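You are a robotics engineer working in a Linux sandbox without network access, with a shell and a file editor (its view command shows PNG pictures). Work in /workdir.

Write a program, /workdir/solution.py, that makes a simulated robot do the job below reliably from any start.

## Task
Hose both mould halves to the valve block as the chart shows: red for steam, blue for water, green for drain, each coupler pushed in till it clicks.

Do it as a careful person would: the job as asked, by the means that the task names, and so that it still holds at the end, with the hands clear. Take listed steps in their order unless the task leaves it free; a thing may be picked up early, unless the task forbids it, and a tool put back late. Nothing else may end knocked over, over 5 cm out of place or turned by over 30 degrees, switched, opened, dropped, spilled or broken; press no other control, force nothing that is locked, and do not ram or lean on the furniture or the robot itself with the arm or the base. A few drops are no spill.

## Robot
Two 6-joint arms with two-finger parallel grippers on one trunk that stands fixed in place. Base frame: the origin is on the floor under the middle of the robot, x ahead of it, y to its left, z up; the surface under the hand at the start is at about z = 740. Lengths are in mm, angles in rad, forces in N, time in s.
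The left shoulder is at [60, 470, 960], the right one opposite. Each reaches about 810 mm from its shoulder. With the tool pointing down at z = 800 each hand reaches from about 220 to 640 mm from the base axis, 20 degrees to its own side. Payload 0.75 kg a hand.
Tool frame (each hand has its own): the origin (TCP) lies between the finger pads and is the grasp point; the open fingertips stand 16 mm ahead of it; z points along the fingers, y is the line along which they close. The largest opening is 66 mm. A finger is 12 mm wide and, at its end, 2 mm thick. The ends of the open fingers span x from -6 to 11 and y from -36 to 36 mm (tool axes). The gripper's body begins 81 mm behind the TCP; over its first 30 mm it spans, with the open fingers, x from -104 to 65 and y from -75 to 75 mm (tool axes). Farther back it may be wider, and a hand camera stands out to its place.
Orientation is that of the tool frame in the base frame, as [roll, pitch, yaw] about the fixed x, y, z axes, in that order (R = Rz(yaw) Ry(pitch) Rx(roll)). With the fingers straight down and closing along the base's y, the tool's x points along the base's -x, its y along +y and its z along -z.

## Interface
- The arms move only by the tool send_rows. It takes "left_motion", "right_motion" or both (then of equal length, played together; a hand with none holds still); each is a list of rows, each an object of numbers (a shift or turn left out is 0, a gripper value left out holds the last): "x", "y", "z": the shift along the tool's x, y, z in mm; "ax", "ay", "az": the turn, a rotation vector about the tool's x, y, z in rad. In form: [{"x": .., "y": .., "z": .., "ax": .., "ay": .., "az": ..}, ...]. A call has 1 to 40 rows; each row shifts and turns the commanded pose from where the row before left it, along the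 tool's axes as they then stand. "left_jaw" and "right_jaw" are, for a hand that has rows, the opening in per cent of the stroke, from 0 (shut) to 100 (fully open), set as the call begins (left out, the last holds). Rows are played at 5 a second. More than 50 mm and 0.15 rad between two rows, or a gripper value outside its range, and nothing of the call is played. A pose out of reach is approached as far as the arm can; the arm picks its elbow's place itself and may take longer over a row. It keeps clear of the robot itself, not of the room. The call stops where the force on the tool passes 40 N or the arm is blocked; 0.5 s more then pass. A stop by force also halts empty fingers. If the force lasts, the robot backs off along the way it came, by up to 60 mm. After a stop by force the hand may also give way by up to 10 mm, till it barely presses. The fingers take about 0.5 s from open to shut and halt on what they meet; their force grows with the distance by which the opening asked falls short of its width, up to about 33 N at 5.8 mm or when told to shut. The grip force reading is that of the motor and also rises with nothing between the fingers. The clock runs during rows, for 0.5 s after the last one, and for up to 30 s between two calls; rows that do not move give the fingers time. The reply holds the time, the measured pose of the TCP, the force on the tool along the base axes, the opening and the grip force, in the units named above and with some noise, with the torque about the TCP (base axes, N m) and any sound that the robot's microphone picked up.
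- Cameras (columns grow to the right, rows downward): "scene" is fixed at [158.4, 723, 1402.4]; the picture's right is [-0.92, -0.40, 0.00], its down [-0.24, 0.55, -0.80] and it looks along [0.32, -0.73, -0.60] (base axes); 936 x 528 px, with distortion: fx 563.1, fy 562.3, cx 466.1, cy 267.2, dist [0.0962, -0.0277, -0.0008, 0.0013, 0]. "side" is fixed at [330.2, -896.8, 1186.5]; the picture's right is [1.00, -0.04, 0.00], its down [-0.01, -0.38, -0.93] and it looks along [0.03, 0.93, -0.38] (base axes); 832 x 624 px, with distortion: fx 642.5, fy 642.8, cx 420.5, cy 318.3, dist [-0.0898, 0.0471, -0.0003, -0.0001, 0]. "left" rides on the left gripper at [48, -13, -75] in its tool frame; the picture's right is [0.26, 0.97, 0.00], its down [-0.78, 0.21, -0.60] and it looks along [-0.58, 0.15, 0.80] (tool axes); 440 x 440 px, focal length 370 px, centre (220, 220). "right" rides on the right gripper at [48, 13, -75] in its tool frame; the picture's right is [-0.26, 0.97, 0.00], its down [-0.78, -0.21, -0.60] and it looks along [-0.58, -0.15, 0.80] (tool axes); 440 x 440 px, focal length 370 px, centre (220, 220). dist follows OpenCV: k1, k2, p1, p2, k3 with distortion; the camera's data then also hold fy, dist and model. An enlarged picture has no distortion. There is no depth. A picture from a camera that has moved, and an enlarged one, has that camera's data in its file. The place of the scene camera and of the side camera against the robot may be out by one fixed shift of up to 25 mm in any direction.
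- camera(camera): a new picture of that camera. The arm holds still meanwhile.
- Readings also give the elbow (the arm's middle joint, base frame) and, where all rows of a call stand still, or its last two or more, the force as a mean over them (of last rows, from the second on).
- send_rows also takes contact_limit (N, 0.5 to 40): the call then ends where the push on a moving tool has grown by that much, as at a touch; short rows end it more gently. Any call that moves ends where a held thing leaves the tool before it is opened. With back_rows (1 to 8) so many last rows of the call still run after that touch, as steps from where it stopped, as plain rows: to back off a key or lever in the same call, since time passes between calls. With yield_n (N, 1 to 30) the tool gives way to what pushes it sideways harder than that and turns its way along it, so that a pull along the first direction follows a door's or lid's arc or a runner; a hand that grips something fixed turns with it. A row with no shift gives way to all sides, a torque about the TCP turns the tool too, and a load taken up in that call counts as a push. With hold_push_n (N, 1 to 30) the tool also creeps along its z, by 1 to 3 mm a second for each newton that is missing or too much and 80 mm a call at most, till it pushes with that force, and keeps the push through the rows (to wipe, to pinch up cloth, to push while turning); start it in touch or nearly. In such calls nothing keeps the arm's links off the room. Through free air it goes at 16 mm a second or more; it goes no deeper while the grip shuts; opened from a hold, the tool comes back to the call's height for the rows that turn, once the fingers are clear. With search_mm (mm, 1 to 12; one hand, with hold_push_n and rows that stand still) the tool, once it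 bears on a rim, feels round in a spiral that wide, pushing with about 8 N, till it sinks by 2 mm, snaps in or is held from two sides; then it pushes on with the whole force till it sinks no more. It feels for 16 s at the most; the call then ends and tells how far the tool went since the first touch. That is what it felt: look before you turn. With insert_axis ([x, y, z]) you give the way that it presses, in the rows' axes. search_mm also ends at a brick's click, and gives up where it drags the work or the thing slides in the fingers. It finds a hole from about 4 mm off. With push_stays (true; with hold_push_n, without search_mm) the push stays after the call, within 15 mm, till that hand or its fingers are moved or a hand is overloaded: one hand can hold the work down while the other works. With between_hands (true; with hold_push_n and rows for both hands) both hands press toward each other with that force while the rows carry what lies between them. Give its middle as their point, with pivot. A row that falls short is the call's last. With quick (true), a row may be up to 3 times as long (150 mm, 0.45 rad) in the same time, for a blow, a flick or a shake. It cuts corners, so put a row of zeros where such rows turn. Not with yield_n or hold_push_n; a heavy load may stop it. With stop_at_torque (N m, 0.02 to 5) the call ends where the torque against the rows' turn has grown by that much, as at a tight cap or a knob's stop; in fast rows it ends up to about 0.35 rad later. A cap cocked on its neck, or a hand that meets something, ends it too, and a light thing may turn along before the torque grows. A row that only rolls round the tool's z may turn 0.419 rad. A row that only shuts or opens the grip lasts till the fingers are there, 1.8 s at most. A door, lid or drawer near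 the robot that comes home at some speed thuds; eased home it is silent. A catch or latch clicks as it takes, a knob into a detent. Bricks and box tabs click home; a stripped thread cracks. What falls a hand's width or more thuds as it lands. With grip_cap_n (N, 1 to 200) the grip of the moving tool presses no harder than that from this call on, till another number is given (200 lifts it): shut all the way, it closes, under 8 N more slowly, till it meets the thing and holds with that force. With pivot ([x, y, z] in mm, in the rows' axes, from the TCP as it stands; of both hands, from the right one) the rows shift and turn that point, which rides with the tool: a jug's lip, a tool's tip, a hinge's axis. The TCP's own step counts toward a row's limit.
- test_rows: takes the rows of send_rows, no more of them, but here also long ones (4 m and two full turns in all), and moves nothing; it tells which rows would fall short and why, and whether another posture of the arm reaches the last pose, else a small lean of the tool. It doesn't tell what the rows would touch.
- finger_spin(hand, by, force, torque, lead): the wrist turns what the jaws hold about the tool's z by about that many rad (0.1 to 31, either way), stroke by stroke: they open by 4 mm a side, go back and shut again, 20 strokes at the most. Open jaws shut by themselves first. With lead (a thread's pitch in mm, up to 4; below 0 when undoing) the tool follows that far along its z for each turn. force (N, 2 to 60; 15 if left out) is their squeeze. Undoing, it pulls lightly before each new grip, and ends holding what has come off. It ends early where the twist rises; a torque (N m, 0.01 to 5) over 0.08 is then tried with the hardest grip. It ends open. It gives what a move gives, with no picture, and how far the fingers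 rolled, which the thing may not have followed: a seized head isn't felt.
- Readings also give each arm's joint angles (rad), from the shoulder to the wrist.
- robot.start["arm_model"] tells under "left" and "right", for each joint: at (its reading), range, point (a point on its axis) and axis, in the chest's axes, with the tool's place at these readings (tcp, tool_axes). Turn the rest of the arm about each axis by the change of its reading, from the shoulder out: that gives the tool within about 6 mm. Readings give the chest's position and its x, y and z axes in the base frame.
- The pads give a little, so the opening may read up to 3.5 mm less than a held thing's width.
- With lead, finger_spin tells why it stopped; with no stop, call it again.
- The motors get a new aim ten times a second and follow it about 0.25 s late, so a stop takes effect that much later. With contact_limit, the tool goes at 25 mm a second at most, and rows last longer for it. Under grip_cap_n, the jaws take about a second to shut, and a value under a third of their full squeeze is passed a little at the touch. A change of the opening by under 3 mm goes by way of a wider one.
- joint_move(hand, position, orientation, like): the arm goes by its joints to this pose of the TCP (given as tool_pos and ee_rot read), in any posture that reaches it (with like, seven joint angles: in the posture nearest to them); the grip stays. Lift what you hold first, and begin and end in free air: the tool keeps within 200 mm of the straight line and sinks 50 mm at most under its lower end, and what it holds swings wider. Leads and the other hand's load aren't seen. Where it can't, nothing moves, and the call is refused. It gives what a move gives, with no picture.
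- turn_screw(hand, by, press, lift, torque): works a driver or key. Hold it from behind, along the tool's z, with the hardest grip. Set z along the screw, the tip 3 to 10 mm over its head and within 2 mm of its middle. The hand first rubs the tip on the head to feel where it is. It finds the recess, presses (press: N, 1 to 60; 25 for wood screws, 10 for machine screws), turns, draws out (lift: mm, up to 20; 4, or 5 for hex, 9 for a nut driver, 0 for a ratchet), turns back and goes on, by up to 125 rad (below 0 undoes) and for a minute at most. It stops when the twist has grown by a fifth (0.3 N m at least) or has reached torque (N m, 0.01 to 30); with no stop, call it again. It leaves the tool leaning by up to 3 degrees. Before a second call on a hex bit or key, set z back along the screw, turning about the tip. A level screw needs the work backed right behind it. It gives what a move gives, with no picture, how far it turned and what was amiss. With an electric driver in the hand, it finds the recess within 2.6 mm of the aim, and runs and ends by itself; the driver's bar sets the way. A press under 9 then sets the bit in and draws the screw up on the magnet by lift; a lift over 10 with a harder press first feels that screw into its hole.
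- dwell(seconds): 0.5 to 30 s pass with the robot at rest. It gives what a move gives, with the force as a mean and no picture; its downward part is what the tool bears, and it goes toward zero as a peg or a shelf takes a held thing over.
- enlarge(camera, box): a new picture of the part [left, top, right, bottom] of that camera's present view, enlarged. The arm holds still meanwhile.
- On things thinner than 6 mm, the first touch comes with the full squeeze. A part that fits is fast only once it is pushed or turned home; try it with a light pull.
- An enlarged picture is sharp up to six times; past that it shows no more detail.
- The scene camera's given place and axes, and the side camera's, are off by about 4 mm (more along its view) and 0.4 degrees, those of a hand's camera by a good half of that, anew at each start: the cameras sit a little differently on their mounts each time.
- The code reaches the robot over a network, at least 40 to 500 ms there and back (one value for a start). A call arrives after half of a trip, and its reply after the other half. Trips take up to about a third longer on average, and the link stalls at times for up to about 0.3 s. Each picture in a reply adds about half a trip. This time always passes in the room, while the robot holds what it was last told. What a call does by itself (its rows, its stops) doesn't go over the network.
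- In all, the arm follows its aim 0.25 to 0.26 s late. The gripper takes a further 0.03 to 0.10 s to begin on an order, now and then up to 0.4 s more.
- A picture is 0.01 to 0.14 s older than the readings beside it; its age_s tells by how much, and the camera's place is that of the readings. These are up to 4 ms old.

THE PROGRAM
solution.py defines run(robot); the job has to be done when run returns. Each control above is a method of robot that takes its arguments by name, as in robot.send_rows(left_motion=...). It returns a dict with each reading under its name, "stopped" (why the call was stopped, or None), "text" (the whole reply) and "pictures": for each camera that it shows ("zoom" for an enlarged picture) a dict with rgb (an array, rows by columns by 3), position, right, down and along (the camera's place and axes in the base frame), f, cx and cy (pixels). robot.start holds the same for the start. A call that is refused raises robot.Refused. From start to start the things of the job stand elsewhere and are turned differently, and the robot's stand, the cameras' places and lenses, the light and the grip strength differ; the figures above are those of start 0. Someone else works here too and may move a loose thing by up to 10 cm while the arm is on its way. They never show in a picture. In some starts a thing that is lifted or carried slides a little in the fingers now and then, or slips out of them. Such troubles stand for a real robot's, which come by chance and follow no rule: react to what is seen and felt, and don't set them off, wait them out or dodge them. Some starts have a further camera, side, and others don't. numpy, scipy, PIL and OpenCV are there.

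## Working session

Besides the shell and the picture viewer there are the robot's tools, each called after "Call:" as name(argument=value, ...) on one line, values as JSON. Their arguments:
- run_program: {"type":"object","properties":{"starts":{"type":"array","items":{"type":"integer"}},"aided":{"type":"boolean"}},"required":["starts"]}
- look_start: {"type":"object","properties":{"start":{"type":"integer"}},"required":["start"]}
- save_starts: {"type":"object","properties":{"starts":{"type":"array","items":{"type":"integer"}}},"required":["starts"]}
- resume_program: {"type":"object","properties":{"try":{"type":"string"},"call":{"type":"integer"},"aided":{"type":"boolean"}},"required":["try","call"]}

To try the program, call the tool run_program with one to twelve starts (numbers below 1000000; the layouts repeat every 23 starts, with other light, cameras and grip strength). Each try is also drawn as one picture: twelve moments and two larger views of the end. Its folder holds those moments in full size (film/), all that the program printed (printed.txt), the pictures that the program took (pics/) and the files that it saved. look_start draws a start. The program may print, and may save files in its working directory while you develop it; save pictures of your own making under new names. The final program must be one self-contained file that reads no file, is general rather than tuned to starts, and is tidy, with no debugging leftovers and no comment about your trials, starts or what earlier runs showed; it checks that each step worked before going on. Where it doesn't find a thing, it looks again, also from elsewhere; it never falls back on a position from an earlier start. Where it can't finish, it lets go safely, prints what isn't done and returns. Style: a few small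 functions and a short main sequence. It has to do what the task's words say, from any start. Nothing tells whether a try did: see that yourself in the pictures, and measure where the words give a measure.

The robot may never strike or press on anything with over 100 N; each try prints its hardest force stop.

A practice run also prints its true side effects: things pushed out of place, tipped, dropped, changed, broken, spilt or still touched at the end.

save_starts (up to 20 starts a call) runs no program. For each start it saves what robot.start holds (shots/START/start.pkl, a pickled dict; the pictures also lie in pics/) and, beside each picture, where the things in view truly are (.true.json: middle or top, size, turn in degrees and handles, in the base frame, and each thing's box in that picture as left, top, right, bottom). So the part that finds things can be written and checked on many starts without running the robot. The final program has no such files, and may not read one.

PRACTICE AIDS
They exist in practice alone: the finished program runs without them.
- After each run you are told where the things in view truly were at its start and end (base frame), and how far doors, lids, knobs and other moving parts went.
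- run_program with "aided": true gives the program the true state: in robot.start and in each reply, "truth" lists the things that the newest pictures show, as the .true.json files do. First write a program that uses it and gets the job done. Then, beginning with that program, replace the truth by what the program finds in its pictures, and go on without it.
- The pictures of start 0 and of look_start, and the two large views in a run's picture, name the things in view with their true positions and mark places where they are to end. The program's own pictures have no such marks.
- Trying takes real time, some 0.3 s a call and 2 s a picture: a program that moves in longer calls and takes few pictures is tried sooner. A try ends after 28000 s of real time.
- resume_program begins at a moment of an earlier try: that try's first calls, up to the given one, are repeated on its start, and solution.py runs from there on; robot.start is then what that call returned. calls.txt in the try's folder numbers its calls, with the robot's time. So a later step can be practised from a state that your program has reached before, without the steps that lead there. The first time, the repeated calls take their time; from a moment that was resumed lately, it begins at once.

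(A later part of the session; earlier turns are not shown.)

```bash
cd /workdir && cat src/c_skills.py
```

```text
# ---------------------------------------------------------------- looking

class Hose:
    """A hose, the ports it has still to go to (from left to right) and where its free couplers are expected."""

    def __init__(self, ports, spot):
        self.colour, self.ports, self.open = PORT_COLOUR[ports[0]], ports, list(ports)
        self.spot, self.failures = spot, 0


def move_both(arms, poses):
    rows = [arm.rows_to(arm.joints_for(T), 48.) for arm, T in zip(arms, poses)]
    count = min(40, max(map(len, rows)) + 1)
    reply = arms[0].robot.send_rows(**{arm.side + '_motion': (own + STILL * count)[:count] for arm, own in zip(arms, rows)})
    for arm in arms:
        arm.note(reply)
        if reply['stopped']:
            arm.aim = arm.q


def park(arms):
    for arm in arms:
        if not arm.parked:
            arm.move(pose([300, 440 * arm.sign, 1000], hand_axes(direction(0))), jaw=66)
            arm.parked = True


def survey(row):
    """Pictures from above along the whole bench, then of the ports from near and askew."""
    arms, views = row.arms, []

    def look_from(*stations):
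        move_both(arms, [pose(p, hand_axes(direction(yaw), pitch, roll)) for p, yaw, pitch, roll in stations])
        for arm in arms:
            views.append(arm.look())
            row.add(views[-1])

    for y in (100, 280, 460):
        look_from(([320, y, 1000], 0, 0, 0), ([320, y - 520, 1000], 0, 0, 0))
    row.refit()
    for ports, yaw, pitch, roll in (((1, 10), .55, .15, 0), ((4, 10), -.5, .3, 0), ((1, 7), 0, .4, .3)):
        stations = []
        for arm, port in zip(arms, ports):
            heading = row.layout[2] + yaw * arm.sign
            stations.append((row.places[port] - 135 * direction(heading) + 85 * UP, heading, pitch, -roll * arm.sign))
        look_from(*stations)
    seen = row.refit()
    log('survey', sorted(seen), row.layout, *[np.r_[np.degrees(a.errors[:6]), a.errors[6:9]] for a in arms])  #D
    for view in views:
        view.place()
    return views


def free_couplers(row, view, level=AXIS_Z):
    for port in row.plugged:
        view.blank(row.places[port] - 5 * row.axes[port], row.places[port] - 28 * row.axes[port], 12)
    return [part for part in find_couplers(view, level) if row.intrusion(part.at[None]) < 5]


def laid_flat(view, part):
    """From afar the height is unsure, so the coupler is taken to lie on the table."""
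    middle, tip = view.on_level(view.pixel(np.array([part.at, part.at + TIP * part.axis])), AXIS_Z)
    return part._replace(at=middle, axis=unit(tip - middle))


def find_hoses(row, views):
    """Of the two hoses of each colour, the left one goes to mould A."""
    parts = [laid_flat(view, part) for view in views for part in free_couplers(row, view) if part.quality > .4]
    hoses = []
    for ports in HOSE_ORDER:
        side = np.sign(PORT_ALONG[ports[0]])
        places = np.array([part.at for part in parts if part.colour == PORT_COLOUR[ports[0]]]).reshape(-1, 3)
        out = side * row.local(places)[:, 1]
        if len(out) and (np.ptp(out) > 150 or out.max() > 0):
            spot = places[out > out.max() - 100].mean(0)
        else:
            spot = row.place(-100, 280 * side)
        hoses.append(Hose(ports, spot))
        log('hose', ports, spot)  #D
    return hoses


def overview_pose(arm, point, yaw):
    """A pose from which the point shows just clear of the fingertips, as nearly from above as the reach allows."""
    out = point - arm.shoulder
    for pitch in np.arange(0, .6, .1):
        axes = hand_axes(direction(.6 * np.arctan2(out[1], out[0]) + yaw), pitch)
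        T = pose(point - axes @ (arm.mount @ np.r_[300 * unit(np.array([0, -.22, 1])), 1])[:3], axes)
        if arm.stretch(T) < REACH - 10:
            break
    return T


# Where to look for a hose, one after the other: shift ahead, shift to the left, turn of the hand.
SEARCH = ((0, 0, 0), (-30, 40, -.7), (-30, -40, .7), (-130, 0, 0), (0, 170, 0), (0, -170, 0),
          (-140, 170, -.4), (-140, -170, .4), (0, 320, 0), (0, -320, 0))


def look_for(row, hoses, hose):
    """The hose's free couplers, each with the clutter round it."""
    rivals = [other for other in hoses if other.colour == hose.colour and other.open]
    found = []
    for count, (ahead, left, yaw) in enumerate(SEARCH):
        point = hose.spot + [ahead, left, 0]
        arm = row.arms[int(point[1] < 0)]
        park(other for other in row.arms if other is not arm)
        arm.move(overview_pose(arm, point, yaw), jaw=66, after=1)
        view = arm.look()
        parts = [laid_flat(view, part) for part in free_couplers(row, view)]
        keep(view, 'over', parts)  #D
        for part in parts:
            owner = min(rivals, key=lambda other: norm(other.spot - part.at))
            if part.colour == hose.colour and owner is hose and norm(part.at - hose.spot) < 450:
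                found.append((part, clutter(view, part, grasp_pose(part, .35, 0), 18)))
        found.sort(key=lambda pair: -pair[0].quality)
        found = [pair for k, pair in enumerate(found) if all(norm(pair[0].at - other.at) > 17 for other, _ in found[:k])]
        if sum(part.quality > .4 for part, _ in found) >= len(hose.open) or found and count >= 2:
            return found[:len(hose.open)]
    raise Trouble('no free coupler is to be seen')


# ---------------------------------------------------------------- planning

GRIP_ALONG = 4.                      # where the fingers take a coupler
JAW = 26.
HAND_CORNERS = np.vstack([grid((-104, -20, 65), (-70, 0, 70), [-81]), grid((-12, 12), (-28, 28), [-30]), grid((-6, 6), (-14, 14), [14])])

Job = namedtuple('Job', 'cost arm part port pitch rolls direct')


def grasp_pose(part, pitch, roll, along=GRIP_ALONG):
    axes = hand_axes(part.axis, pitch, roll)
    T = pose(part.at + along * part.axis - 7 * axes[:, 2], axes)
    lowest = min((T @ [x, y, 16, 1])[2] for x in (-6, 6) for y in (-10, 10))
    return backed(T, max(0, TABLE + .5 - lowest) / -axes[2, 2])


def offer_pose(held, place, axis, roll, gap):
    """The hand's pose that has the coupler on this axis, its tip `gap` short of the place."""
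    left = unit(np.array([0, 1., 0]) - held.axis[1] * held.axis)
    axes = turn(roll * axis) @ np.column_stack([axis, *across(axis)]) @ np.array([held.axis, left, np.cross(held.axis, left)])
    return pose(place - gap * axis - axes @ (held.at + TIP * held.axis), axes)


def strain(row, arm, T):
    """By how much a pose is out of reach or runs the hand into the work or the arm's own foot."""
    corners = HAND_CORNERS @ T[:3, :3].T + T[:3, 3]
    crowding = max(0, 100 - norm((corners - arm.shoulder)[:, :2]).min())
    return max(0, arm.stretch(T) - REACH) + crowding + row.intrusion(corners)


def offer_roll(row, arm, held, port, slack=0):
    """The least roll with which the arm can push the coupler home, or None."""
    for roll in (0, .15, -.15, .3, -.3, .45, -.45, .55, -.55):
        if strain(row, arm, offer_pose(held, row.places[port], row.axes[port], roll, -NIPPLE)) <= slack:
            return roll


def choose_ports(row, hose, found):
    """Coupler, port and cost. Left goes to left, and a hose is pulled rather than pushed along."""
    if len(hose.open) == 2 and len(found) == 2:
        left = across(unit(found[0][0].axis + found[1][0].axis + .1 * row.axes[0]))[0]
        found = sorted(found, key=lambda pair: -pair[0].at @ left)
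        return [(part, port, 3 * mess + max(0, side * (part.at - row.places[port])[1]) / 100)
                for (part, mess), port, side in zip(found, hose.open, (1, -1))]
    part = found[0][0]
    return [(part, max(hose.open, key=lambda port: norm(row.places[port] - part.at)), 0)]


def plan(row, choices):
    """The easiest way to take one of the couplers, if possible so that it can go straight to its port."""
    jobs = []
    for part, port, cost in choices:
        for arm in row.arms:
            for pitch in (.35, .45, .25, .55, .15, 0, -.2, -.4):
                strains = {roll: strain(row, arm, grasp_pose(part, pitch, roll)) for roll in (0, .15, -.15, .3, -.3)}
                least = min(strains.values())
                rolls = [roll for roll in strains if strains[roll] == least]
                held = Part(part.colour, np.array([0, 0, 7.]), part.axis @ hand_axes(part.axis, pitch), 0)
                offer = offer_roll(row, arm, held, port) if pitch > 0 else None
                effort = (2 * abs(pitch - .35) + 2 * abs(rolls[0]) + least / 2 + (4 if offer is None else abs(offer))
                          + abs(row.places[port][1] - arm.shoulder[1]) / 1000)
                if least < 20:
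                    jobs.append(Job(cost + effort, arm, part, port, pitch, rolls, offer is not None))
    if not jobs:
        raise Trouble('the coupler is out of reach')
    job = min(jobs, key=lambda job: job.cost)
    log('PLAN', job.arm.side, job.port, job.part, job.pitch, job.rolls, job.direct, job.cost)  #D
    return job


# ---------------------------------------------------------------- picking

def in_hand(arm, part):
    T = arm.hand
    return part._replace(at=(part.at - T[:3, 3]) @ T[:3, :3], axis=part.axis @ T[:3, :3])


def in_room(arm, held):
    T = arm.hand
    return held._replace(at=T[:3, :3] @ held.at + T[:3, 3], axis=T[:3, :3] @ held.axis)


def look_closely(row, arm, part, tag):
    view = arm.look()
    parts = [p for p in free_couplers(row, view, part.at[2]) if p.colour == part.colour and norm(p.at - part.at) < 45]
    seen = min(parts, key=lambda p: norm(p.at - part.at) - 30 * p.quality, default=None)
    log(tag, part, seen)  #D
    keep(view, tag, [seen])  #D
    return view, seen


def hover(row, job):
    """Go above the coupler with the fingers shut and look; plan anew while it lies otherwise than was thought."""
    for _ in range(3):
        park(arm for arm in row.arms if arm is not job.arm)
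        T = backed(grasp_pose(job.part, job.pitch, job.rolls[0]), 70)
        job.arm.move(*[shifted(T, 50 * UP)][:int(norm((T - job.arm.hand)[:2, 3]) > 120)], T, jaw=2, after=1)
        view, seen = look_closely(row, job.arm, job.part, 'close')
        if seen is None:
            break
        if norm(seen.at - job.part.at) < 15 and seen.axis @ job.part.axis > .95:
            return job._replace(part=seen), view
        job = plan(row, [(seen, job.port, 0)])
    raise Trouble('the coupler is not where it was')


def way_in(view, job, whim):
    """Roll and place of the grip, and a spot nearby where shut fingers can go down between the other hoses."""
    part = job.part
    roll, along = min(grid(job.rolls, (GRIP_ALONG, -2, 8)), key=lambda option: (
        clutter(view, part, grasp_pose(part, job.pitch, *option), 18) + .3 * abs(option[0]) + .01 * abs(option[1] - GRIP_ALONG) + whim()))
    T = backed(grasp_pose(part, job.pitch, roll, along), 22)
    entry = min(grid((0, -8, 8, -16, 16), np.arange(-32, 33, 4)) @ np.array([part.axis, across(part.axis)[0]]),
                key=lambda shift: clutter(view, part, shifted(T, shift), 8) + norm(shift) / 400 + whim() / 2)
    log('way in', roll, along, entry, clutter(view, part, grasp_pose(part, job.pitch, roll, along), 18), clutter(view, part, T, 8), clutter(view, part, shifted(T, entry), 8))  #D
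    return roll, along, entry


def pick(row, job, view, whim):
    """Part the other hoses with the fingertips, take the coupler and draw it out from under them."""
    arm, part = job.arm, job.part
    roll, along, entry = way_in(view, job, whim)
    above = backed(grasp_pose(part, job.pitch, roll, along), 22)
    arm.move(backed(shifted(above, entry), 30))
    arm.move(backed(shifted(above, entry), 10))
    arm.move(shifted(above, entry))
    if entry.any():
        arm.move(above)
    arm.grip(JAW, 2)
    seen = look_closely(row, arm, part, 'above')[1]
    if seen and norm(seen.at - part.at) > 20:
        raise Trouble('the coupler was pushed aside')
    part = seen if seen and seen.quality > .3 else part
    T = grasp_pose(part, job.pitch, roll, along)
    arm.move(backed(T, 13))
    if norm(arm.move(T, step=8)) > 3 and arm.move(T) @ T[:3, 2] > 5:
        raise Trouble('something is in the way of the fingers')
    arm.grip(0, 2)
    if not 14.5 < arm.width < 20.5:
        raise Trouble('the fingers closed on %.0f mm, which is no coupler' % arm.width)
    held = in_hand(arm, part)
    log('held', held)  #D
    arm.held = held._replace(at=held.at * [1, 0, 1], axis=unit(held.axis * [1, 0, 1]))
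    clear = shifted(arm.hand, 6 * UP - 18 * part.axis)
    arm.move(clear, shifted(clear, 22 * UP), step=20, after=1)
    find_held(arm, arm.look(), 'lifted')


def find_held(arm, view, tag):
    """See how the coupler lies in the hand now, as it may slide or swing, and that no other hose is caught with it."""
    held = arm.held
    pivot = (PAD - held.at) @ held.axis
    swing, slide, sink = grid(np.arange(-.6, .61, .1), np.arange(-12, 13, 2), (-3, 0, 3)).T
    axes = Rotation.from_rotvec(swing[:, None] * [0, 1, 0]).apply(held.axis)
    at = held.at + pivot * held.axis + (slide - pivot)[:, None] * axes + sink[:, None] * UP
    T = arm.hand
    guesses = in_room(arm, held), likeliest(view, held.colour, at @ T[:3, :3].T + T[:3, 3], axes @ T[:3, :3].T)
    part = max((fit(view, coupler_outline, guess, 3, .15, .1, (3, 2, 1, .6)) for guess in guesses), key=lambda p: p.quality)
    along, around = grid(np.arange(2, 19, 2), np.linspace(-.8, .8, 9)).T
    top = view.colours(view.pixel(surface(part.at, part.axis, view.eye, along, around, np.array([9.4]))[0]))
    covered = ~np.isin(top, (PLAIN, BRASS, held.colour))
    log('find held', in_hand(arm, part), 'was', held, 'covered', covered.mean(), guesses[1].quality)  #D
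    keep(view, tag, [part])  #D
    if covered.mean() > .15:
        raise Trouble('another hose is caught in the fingers')
    if part.quality < .25:
        raise Trouble('the coupler cannot be made out between the fingers')
    arm.held = in_hand(arm, part)
    if not -10 < (PAD - arm.held.at) @ arm.held.axis < 12:
        raise Trouble('the coupler has slid in the fingers')


def carry(row, arm, goal):
    """Over the other hoses and clear of the face."""
    start = arm.hand
    high = [shifted(T, (TABLE + 110 - T[2, 3]) * UP + min(0, -70 - row.local(T[:3, 3])[0]) * row.axes[0]) for T in (start, goal)]
    if norm(arm.move(*high, goal, step=35)) > 25:
        raise Trouble('the hose is caught')


def put_down(row, arm, hose, farthest):
    """Lay the coupler down facing the ports, towards the gap between mould and valve block."""
    here, axis = in_room(arm, arm.held).at * [1, 1, 0] + AXIS_Z * UP, row.axes[0]
    way = row.place(-105, 164 * np.sign(PORT_ALONG[hose.ports[0]])) + np.r_[CHANCE.uniform(-25, 25, 2), 0] - here
    for length in np.linspace(min(farthest, norm(way)), 0, 12):
        hose.spot = here + length * unit(way)
        T = offer_pose(arm.held, hose.spot + 8 * UP, axis, 0, -TIP)
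        if strain(row, arm, T) == 0:
            break
    log('PUT DOWN', hose.spot)  #D
    if farthest > 60:
        carry(row, arm, T)
    else:
        arm.move(shifted(T, 20 * UP), T, step=20)


def let_go(arm, jaw=30):
    """Open and rise; if something holds the hand back, try again to one side."""
    arm.held = None
    for aside in ([0, 0, 0], [-40, 0, 0], [0, 40, 0], [0, -80, 0]):
        T = backed(shifted(arm.hand, aside), 35)
        try:
            return arm.move(T, shifted(T, max(20, TABLE + 150 - T[2, 3]) * UP), jaw=jaw, before=2)
        except Trouble:
            jaw = 66


# ---------------------------------------------------------------- laying a hose out

def hose_view(row, arm, point, axis):
    """A picture from straight above, with the axis running between the fingers."""
    forward = axis * np.sign(axis @ (point - arm.shoulder))
    poses = []
    for pitch in np.arange(-.4, .6, .1):
        axes = hand_axes(forward, pitch)
        poses.append(pose(point - axes @ (arm.mount @ np.r_[340 * unit(np.array([0, -.22, 1])), 1])[:3], axes))
    arm.move(min(poses, key=lambda T: strain(row, arm, T)), jaw=66, after=1)
    return arm.look()


def hose_grips(row, arm, view, part, wanted):
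    """Cost, pose and length up to the coupler, for the places where the hose might be taken."""
    path = trace(view, part)
    keep(view, 'hose', [part], path)  #D
    for k in range(3, len(path) - 2):
        axis = unit(path[k - 2] - path[k + 2])
        along, aside = grid(np.arange(-8, 9, 2), np.arange(-18, 19, 2)).T
        seen = view.colours(view.pixel(path[k] + np.outer(along, axis) + np.outer(aside, across(axis)[0])))
        mess = (seen != part.colour)[abs(aside) < 3].mean() + (seen != PLAIN)[abs(aside) > 7].mean()
        for way, pitch, roll in grid((1, -1), (0, .3, -.3), (0, .3, -.3)):
            T = grasp_pose(Part(part.colour, path[k], way * axis, 0), pitch, roll, 0)
            wrap = max(0, abs(arm.joints_for(T)[5]) - 2.4)
            yield abs(k * PACE - wanted) / 100 + 5 * mess + strain(row, arm, T) / 10 + abs(pitch) + abs(roll) + wrap, T, k * PACE


def lay_out(row, hose, parts):
    """Lift the hose clear of the others and lay it on top, its free couplers before the gap between its ports."""
    middle = np.mean([part.at for part in parts], 0)
    axis = unit(sum(part.axis for part in parts))
    wanted = HOSE_LENGTH / 2 if len(hose.open) == 2 else 50
    side = np.sign(PORT_ALONG[hose.ports[0]])
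    arm = row.arms[int(side < 0)]
    park(other for other in row.arms if other is not arm)
    view = hose_view(row, arm, middle - .65 * wanted * axis, axis)
    cost, T, length = min((grip for part in parts for grip in hose_grips(row, arm, view, part, wanted)), key=lambda grip: grip[0])
    log('HOSE GRIP', cost, T[:3, 3], T[:3, 2], length)  #D
    arm.move(backed(T, 60), backed(T, 30), jaw=26)
    arm.move(T, step=15)
    arm.move(T)
    arm.grip(0, 2)
    if not 5 < arm.width < 12:
        raise Trouble('the fingers closed on %.0f mm, which is no hose' % arm.width)
    chord = (middle - T[:3, 3]) * [1, 1, 0]
    axes = turn((row.layout[2] - bearing(chord)) * UP) @ hand_axes(-unit(T[:3, 0] * [1, 1, 0]))
    gap = PORT_ALONG[list(hose.ports)].mean()
    top = length + 90
    arm.move(shifted(T, 30 * UP), shifted(T, top / 2 * UP), step=25); snap(arm)
    arm.move(shifted(T, top * UP), step=25); snap(arm)
    arm.move(pose(row.place(-120, gap) + top * UP, axes), step=25, after=2); snap(arm)
    reach = TAIL + .9 * length
    for angle in (1.2, .8, .4, 0):
        arm.move(pose(row.place(-85 - reach * np.cos(angle), gap) + (10 + reach * np.sin(angle)) * UP, axes), step=20); snap(arm)
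    let_go(arm)
    hose.spot = row.place(-85, gap)


# ---------------------------------------------------------------- seating

def tip_offset(arm, place, axis):
    """The held coupler's tip against a port: depth, to the left, upward."""
    part = in_room(arm, arm.held)
    offset = np.array([axis, *across(axis)]) @ (part.at + TIP * part.axis - place)
    log('   tip', offset, 'angle', np.degrees(np.array(across(axis)) @ part.axis))  #D
    return offset


def sight_port(view, colour, place, axis):
    disc = fit(view, disc_outline, Part(colour, place, axis, 0), .05, .002, .002, (4, 2, 1))
    log('port', disc.at - place, disc.quality)  #D
    return disc.at if disc.quality > .25 and norm(disc.at - place) < 5 else place


def press(arm, T, force, point):
    """Hold this pose while the soft joints wind up to give the force at the point."""
    def windup(force):
        return arm.jacobian(arm.q).T @ np.r_[force, np.cross(point - T[:3, 3], force)] / 1000 / STIFFNESS

    straight, sideways = windup(force), windup(np.cross(UP, unit(force)))
    relief = (np.clip(straight[0], -.12, .12) - straight[0]) / sideways[0]    # the first joint must not wind up too far
    friction = arm.way * arm.drag * np.sign(force[0])
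    log('PUSH', force[0], relief)  #D
    return arm.send(arm.rows_to(arm.joints_for(T) + arm.sag + friction + straight + relief * sideways, 30.))


def relax(arm):
    return arm.send(arm.rows_to(arm.q, 45.))


def push_home(arm, place, axis, roll):
    """Push harder and harder till the latch clicks; without a click, a light pull decides."""
    depth, heard = tip_offset(arm, place, axis)[0], ''
    for force in (15, 26, 32, 38, 44, 50, 56):
        reply = press(arm, offer_pose(arm.held, place, axis, roll, -max(depth, 8)), force * axis, place)
        depth, heard = tip_offset(arm, place, axis)[0], heard + reply['text']
        if 'snap' in heard or depth < 4 or depth > 20 or -axis @ reply[arm.side + '_force'] > 35:
            break
    heard += relax(arm)['text']
    if 'snap' in heard or depth < 4:
        return 'snap' in heard
    press(arm, arm.hand, -10 * axis, place)
    relax(arm)
    return tip_offset(arm, place, axis)[0] > 12.5


def seat(row, arm, port):
    """Line the held coupler up with its port by sight and push it in."""
    place, axis = row.places[port], row.axes[port]

    def roll():
        best = offer_roll(row, arm, arm.held, port, 4)
        if best is None:
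            raise Trouble('the port is out of reach with this grip')
        return best

    carry(row, arm, offer_pose(arm.held, place, axis, roll(), 42))
    for nudge in ((0, 0), (0, 0), (0, 1.5), (1.5, -.8), (-1.5, -.8)):
        for gap in (30, 20):
            arm.move(offer_pose(arm.held, place, axis, roll(), gap), after=int(gap == 20))
        view = arm.look()
        find_held(arm, view, 'port')
        aim, lean = sight_port(view, arm.held.colour, place, axis) + nudge @ np.array(across(axis)), roll()
        for gap in (13, 7, 3, 2, 1):
            arm.move(offer_pose(arm.held, aim, axis, lean, gap))
            if norm(tip_offset(arm, aim, axis)[1:]) < .6 and gap <= 3:
                break
        sag = arm.sag
        arm.move(offer_pose(arm.held, aim, axis, lean, -5), step=4)
        arm.sag = sag
        if push_home(arm, aim, axis, lean):
            return
        log('NO CLICK')  #D
        arm.move(offer_pose(arm.held, aim, axis, lean, 12), step=8)
    raise Trouble('the coupler does not click in')
```

View /workdir/start0/pics/000_scene.png

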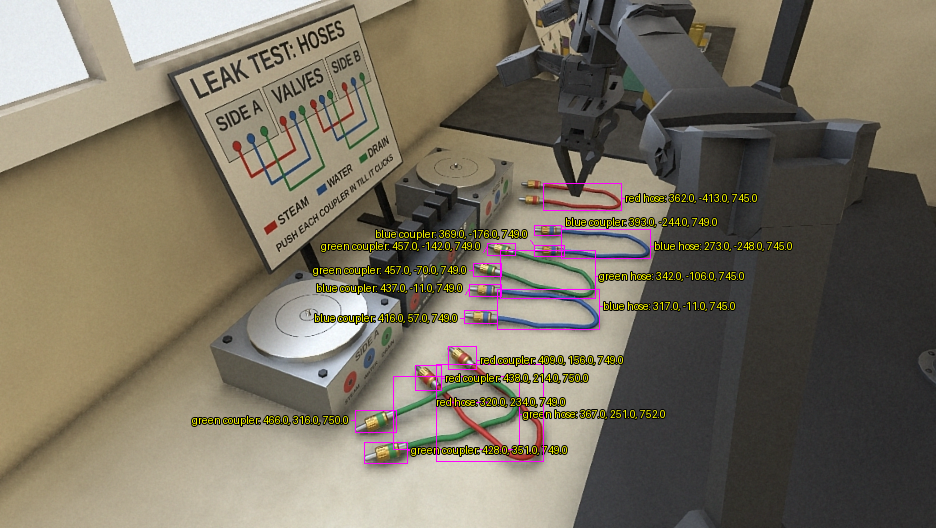

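View /workdir/w/lay.png

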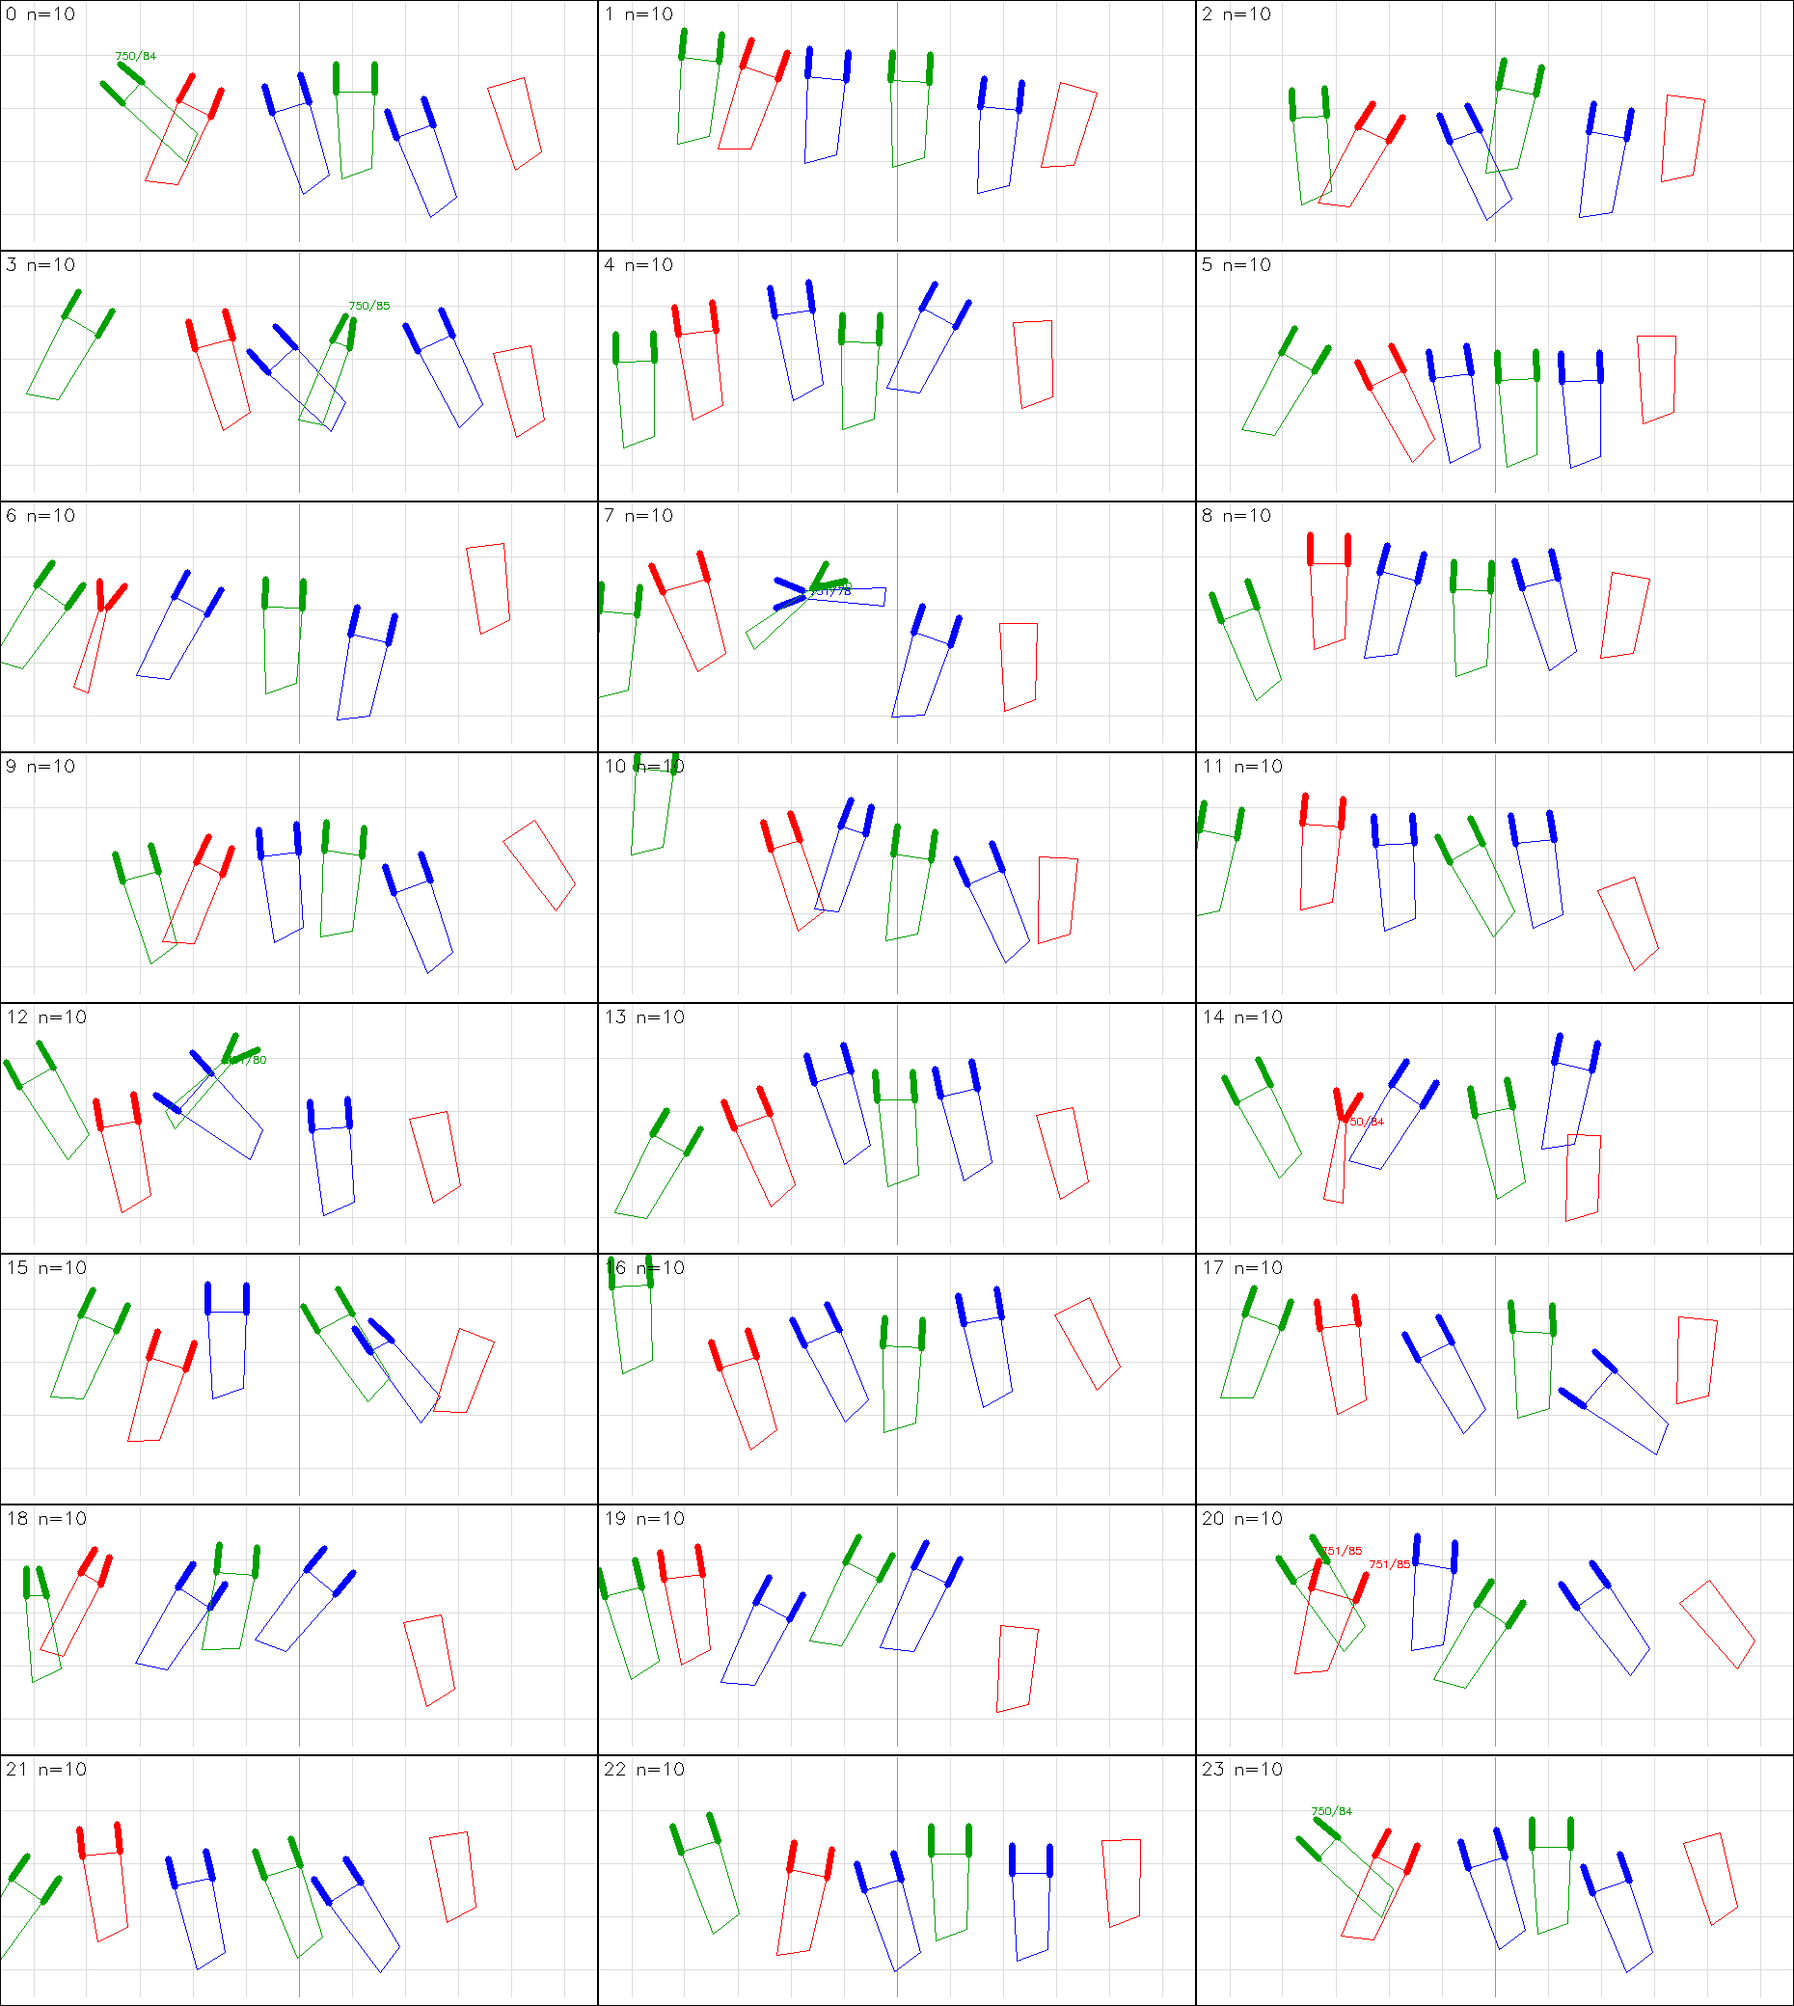

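```bash
cd /workdir && cat w/ev.py w/mock.py w/sheet.py; ls runs/016_start3 runs/015_start0 | head -120
```

```text
# condensed events: python3 w/ev.py runs/015_start0
import sys,re
for d in sys.argv[1:]:
    out=[];pic=0;line=''
    for l in open(d+'/log.txt'):
        l=l.rstrip()
        if l.startswith('PIC'):
            pic=int(l.split()[1])
        elif l.startswith('PLAN'):
            m=re.match(r'PLAN (\w)\w+ (\d+) .*> (\S+) \[(\S+?)[,\]].* (True|False)',l); line+=' %s%s@%d%s'%(m[1],m[2],pic,'' if m[5]=='True' else '(relay)')
        elif l.startswith('way in') and not re.search(r'\[-?0\. +-?0\. +-?0\.\]',l): line+='~'
        elif l.startswith('PUSH'): line+='p' if '-10' not in l[:9] else '<'
        elif 'snap' in l: line+='!'
        elif l.startswith('NO CLICK'): line+='N'
        elif l.startswith('PUT'): line+='_'
        elif l.startswith('DONE'): line+=' ok;'
        elif l.startswith('FAILED'): line+=' X(%s);'%re.sub(r'^FAILED \[.*?\] ','',l).replace('the ','').replace('coupler ','')[:14]
        if 'passed its limit' in l: line+='F'
        if 'blocked' in l: line+='B'
    print(d[5:],line)
# crude stand-in for the robot, only to catch programming errors: python3 w/mock.py seed [chaos]
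import sys, os, pickle, time, importlib.util, numpy as np, cv2
from scipy.spatial.transform import Rotation as Ro
os.chdir('/workdir/w/mock')
spec=importlib.util.spec_from_file_location('S','/workdir/solution.py'); S=importlib.util.module_from_spec(spec); spec.loader.exec_module(S)
seed=int(sys.argv[1]); chaos=float(sys.argv[2]) if len(sys.argv)>2 else 0; rng=np.random.default_rng(seed)
COL={1:(200,40,40),2:(40,90,200),3:(40,140,70),4:(210,160,60),0:(150,150,150),9:(20,20,20)}
class R:
    class Refused(Exception): pass
    def __init__(s):
        s.start=pickle.load(open('/workdir/shots/0/start.pkl','rb'))
        s.A={k:S.Arm(s,k) for k in('left','right')}; s.q={k:a.q.copy() for k,a in s.A.items()}; s.aim=dict(s.q); s.w={k:66. for k in s.A}; s.held={k:None for k in s.A}
        s.lay=np.r_[rng.choice([519,570]),rng.uniform(-20,140),0,np.zeros(6)]; s.P,s.X=S.port_places(s.lay); s.t=0; s.C=[]
        for c,y in((3,350),(1,210),(2,70),(3,-70),(2,-210),(1,-350)):
            yaw=rng.uniform(-.5,.5) if rng.random()>chaos else rng.uniform(-3,3); ax=S.direction(yaw); m=np.array([s.lay[0]-rng.uniform(70,120),s.lay[1]+y+rng.uniform(-20,20),749.5])
            for k in(1,-1): s.C.append(dict(c=c,at=m+k*36*S.across(ax)[0],ax=ax,port=None))
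        s.start={**s.start,**s.read(''),'pictures':{k:s.camera(camera=k)['pictures'][k] for k in s.A}}
    def read(s,text,stopped=None):
        r=dict(text=text,stopped=stopped,t=round(s.t,1))
        for k,a in s.A.items():
            T=a.forward(s.q[k]); r[k+'_tool_pos']=T[:3,3].tolist(); r[k+'_ee_rot']=Ro.from_matrix(T[:3,:3]).as_euler('xyz').tolist(); r[k+'_joint angles']=np.insert(s.q[k],2,0).tolist(); r[k+'_width']=s.w[k]; r[k+'_force']=[0.,0,0]
        return r
    def camera(s,camera):
        T=s.A[camera].camera_pose(s.q[camera]); im=np.full((880,880,3),215,np.uint8); polys=[]
        an=np.linspace(0,2*np.pi,33)
        for p,c in zip(s.P,S.PORT_COLOUR):
            for r,cc,d in((15.5,c,0),(5,9,.1)): polys.append((1e4-d,p+r*np.c_[0*an,np.cos(an),np.sin(an)],cc))
        for C in s.C:
            l,u=S.across(C['ax']); ring=np.cos(an)[:,None]*l+np.sin(an)[:,None]*u
            for a,b,r,cc in((-70,-20,5,C['c']),(-20,-8,6.5,0),(-8,-4.5,9.4,4),(-4.5,4.5,9.5,C['c']),(4.5,19,9.5,4),(19,35.5 if C['port'] is None else 20,3.5,0)):
                A_,B_=C['at']+a*C['ax']+r*ring,C['at']+b*C['ax']+r*ring; d=np.linalg.norm(C['at']-T[:3,3])+(a+b)/200*np.sign((C['at']-T[:3,3])@C['ax'])
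                for i in range(32):
                    if (ring[i]+ring[i+1])@(T[:3,3]-A_[i])>0: polys.append((d,np.array([A_[i],A_[i+1],B_[i+1],B_[i]]),cc))
                if (T[:3,3]-A_[0])@C['ax']<0: polys.append((d,A_,cc))
        for _,P,cc in sorted(polys,key=lambda x:-x[0]):
            v=(P-T[:3,3])@T[:3,:3]
            if v[:,2].min()>20: cv2.fillConvexPoly(im,np.int32((v[:,:2]/v[:,2:]*740+439.5)*16),COL[cc],cv2.LINE_8,4)
        s.t+=.3
        return dict(pictures={camera:dict(rgb=cv2.resize(im,(440,440),interpolation=cv2.INTER_AREA),position=T[:3,3],right=T[:3,0],down=T[:3,1],along=T[:3,2],f=370,cx=220,cy=220)})
    def send_rows(s,**kw):
        text=''; stopped=None
        for k,a in s.A.items():
            rows=kw.get(k+'_motion')
            if not rows: continue
            assert len(rows)<=40; s.t+=.2*len(rows)+.6; T=a.forward(s.aim[k]); jaw=kw.get(k+'_jaw')
            if jaw is not None:
                s.w[k]=jaw*.66; H=a.forward(s.q[k])
                if jaw>30: s.held[k]=None
                if jaw==0:
                    for C in s.C:
                        if np.linalg.norm(C['at']+4*C['ax']-(H@[0,0,8,1])[:3])<9: s.held[k]=(C,(C['at']-H[:3,3])@H[:3,:3]*[1,0,1],C['ax']@H[:3,:3]); s.w[k]=17.5
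                for C in s.C:
                    if C['port'] is None and not any(h and h[0] is C for h in s.held.values()): C['at'][2]=749.5; C['ax']=S.unit(C['ax']*[1,1,0])
            inport=None; h=s.held[k]
            if h:
                d=h[0]['at']+35.5*h[0]['ax']-s.P; i=np.linalg.norm(d[:,1:],axis=1).argmin()
                if d[i,0]>1 and np.linalg.norm(d[i,1:])<3: inport=i
            q=s.q[k]
            for r in rows:
                v=np.array([r.get(x,0) for x in('x','y','z','ax','ay','az')]); assert np.linalg.norm(v[:3])<=50 and np.linalg.norm(v[3:])<=.15,v
                T=T@S.pose(v[:3],S.turn(v[3:])); s.aim[k]=a.inverse(T,s.aim[k]); q=np.clip(q,s.aim[k]-.012,s.aim[k]+.012)
            if inport is not None:
                F=np.linalg.solve(a.jacobian(s.q[k]).T,(s.aim[k]-s.q[k])*S.STIFFNESS*1000)[0]; depth=d[inport,0]; to=None
                if F>35 and h[0]['port'] is None and rng.random()>chaos: to=15; text='heard: snap'; h[0]['port']=inport
                elif F>-5 or h[0]['port'] is not None: to=max(depth,9)
                elif np.linalg.norm((T-a.forward(s.q[k]))[1:3,3])>8: to=depth-3
                if to: q=a.inverse(S.shifted(a.forward(s.q[k]),[to-depth,0,0]),s.q[k])
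            s.q[k]=q; H=a.forward(q)
            if h:
                h[0]['at'],h[0]['ax']=H[:3,:3]@h[1]+H[:3,3],H[:3,:3]@h[2]
                if inport is None and rng.random()<chaos/10: s.held[k]=None; s.w[k]=0; stopped='left'
            if rng.random()<chaos/20: stopped='force'
            if stopped: s.aim[k]=q
        return s.read(text,stopped)
r=R(); t=time.time(); S.run(r); print('\nports',sorted(int(C['port']) for C in r.C if C['port'] is not None),'colours ok',all(C['port'] is None or S.PORT_COLOUR[C['port']]==C['c'] for C in r.C),'robot t',round(r.t),'real',round(time.time()-t))
import sys, glob, cv2, numpy as np, os
def sheet(files, out, cols=4, size=440):
    ims=[]
    for f in files:
        im=cv2.imread(f) if isinstance(f,str) else f
        s=size/max(im.shape[:2]); im=cv2.resize(im,None,fx=s,fy=s,interpolation=cv2.INTER_CUBIC if s>1 else cv2.INTER_AREA)
        b=np.zeros((size,size,3),np.uint8); b[:im.shape[0],:im.shape[1]]=im[:size,:size]
        if isinstance(f,str): cv2.putText(b,os.path.basename(f)[:-4],(5,15),0,.5,(255,0,255),1)
        ims.append(b)
    while len(ims)%cols: ims.append(np.zeros_like(ims[0]))
    cv2.imwrite(out,np.vstack([np.hstack(ims[i:i+cols]) for i in range(0,len(ims),cols)]))
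if __name__=='__main__':
    sheet(sys.argv[4:],sys.argv[1],int(sys.argv[2]),int(sys.argv[3]))
runs/015_start0:
calls.txt
film
film.png
k001_over.jpg
k002_close.jpg
k003_above.jpg
k004_lifted.jpg
k005_port.jpg
k006_over.jpg
k007_close.jpg
k008_above.jpg
k009_lifted.jpg
k010_port.jpg
k011_over.jpg
k012_close.jpg
k013_above.jpg
k014_lifted.jpg
k015_port.jpg
k016_over.jpg
k017_close.jpg
k018_above.jpg
k019_lifted.jpg
k020_port.jpg
k021_over.jpg
k022_close.jpg
k023_above.jpg
k024_lifted.jpg
k025_port.jpg
k026_over.jpg
k027_close.jpg
k028_above.jpg
k029_lifted.jpg
k030_port.jpg
k031_over.jpg
k032_close.jpg
k033_above.jpg
k034_lifted.jpg
k035_port.jpg
k036_over.jpg
k037_close.jpg
k038_above.jpg
k039_lifted.jpg
k040_port.jpg
k041_over.jpg
k042_close.jpg
k043_above.jpg
k044_lifted.jpg
k045_port.jpg
k046_over.jpg
k047_over.jpg
k048_close.jpg
k049_above.jpg
k050_over.jpg
k051_close.jpg
k052_above.jpg
k053_over.jpg
k054_close.jpg
k055_above.jpg
k056_over.jpg
k057_close.jpg
k058_above.jpg
k059_over.jpg
k060_close.jpg
k061_above.jpg
k062_lifted.jpg
k063_port.jpg
k064_over.jpg
k065_over.jpg
k066_close.jpg
k067_above.jpg
k068_lifted.jpg
k069_port.jpg
k070_over.jpg
k071_close.jpg
k072_above.jpg
k073_over.jpg
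k074_close.jpg
k075_above.jpg
k076_lifted.jpg
k077_port.jpg
log.txt
moves.jsonl
pics
printed.txt
solution.py

runs/016_start3:
calls.txt
film
film.png
k001_over.jpg
k002_hose.jpg
k003_hose.jpg
k004_scene.jpg
k005_scene.jpg
k006_scene.jpg
k007_scene.jpg
k008_scene.jpg
k009_scene.jpg
k010_scene.jpg
k011_over.jpg
k012_over.jpg
k013_hose.jpg
k014_hose.jpg
k015_over.jpg
k016_hose.jpg
k017_hose.jpg
k018_scene.jpg
k019_scene.jpg
k020_scene.jpg
k021_scene.jpg
k022_scene.jpg
k023_scene.jpg
k024_scene.jpg
k025_over.jpg
k026_over.jpg
k027_over.jpg
k028_over.jpg
k029_hose.jpg
```

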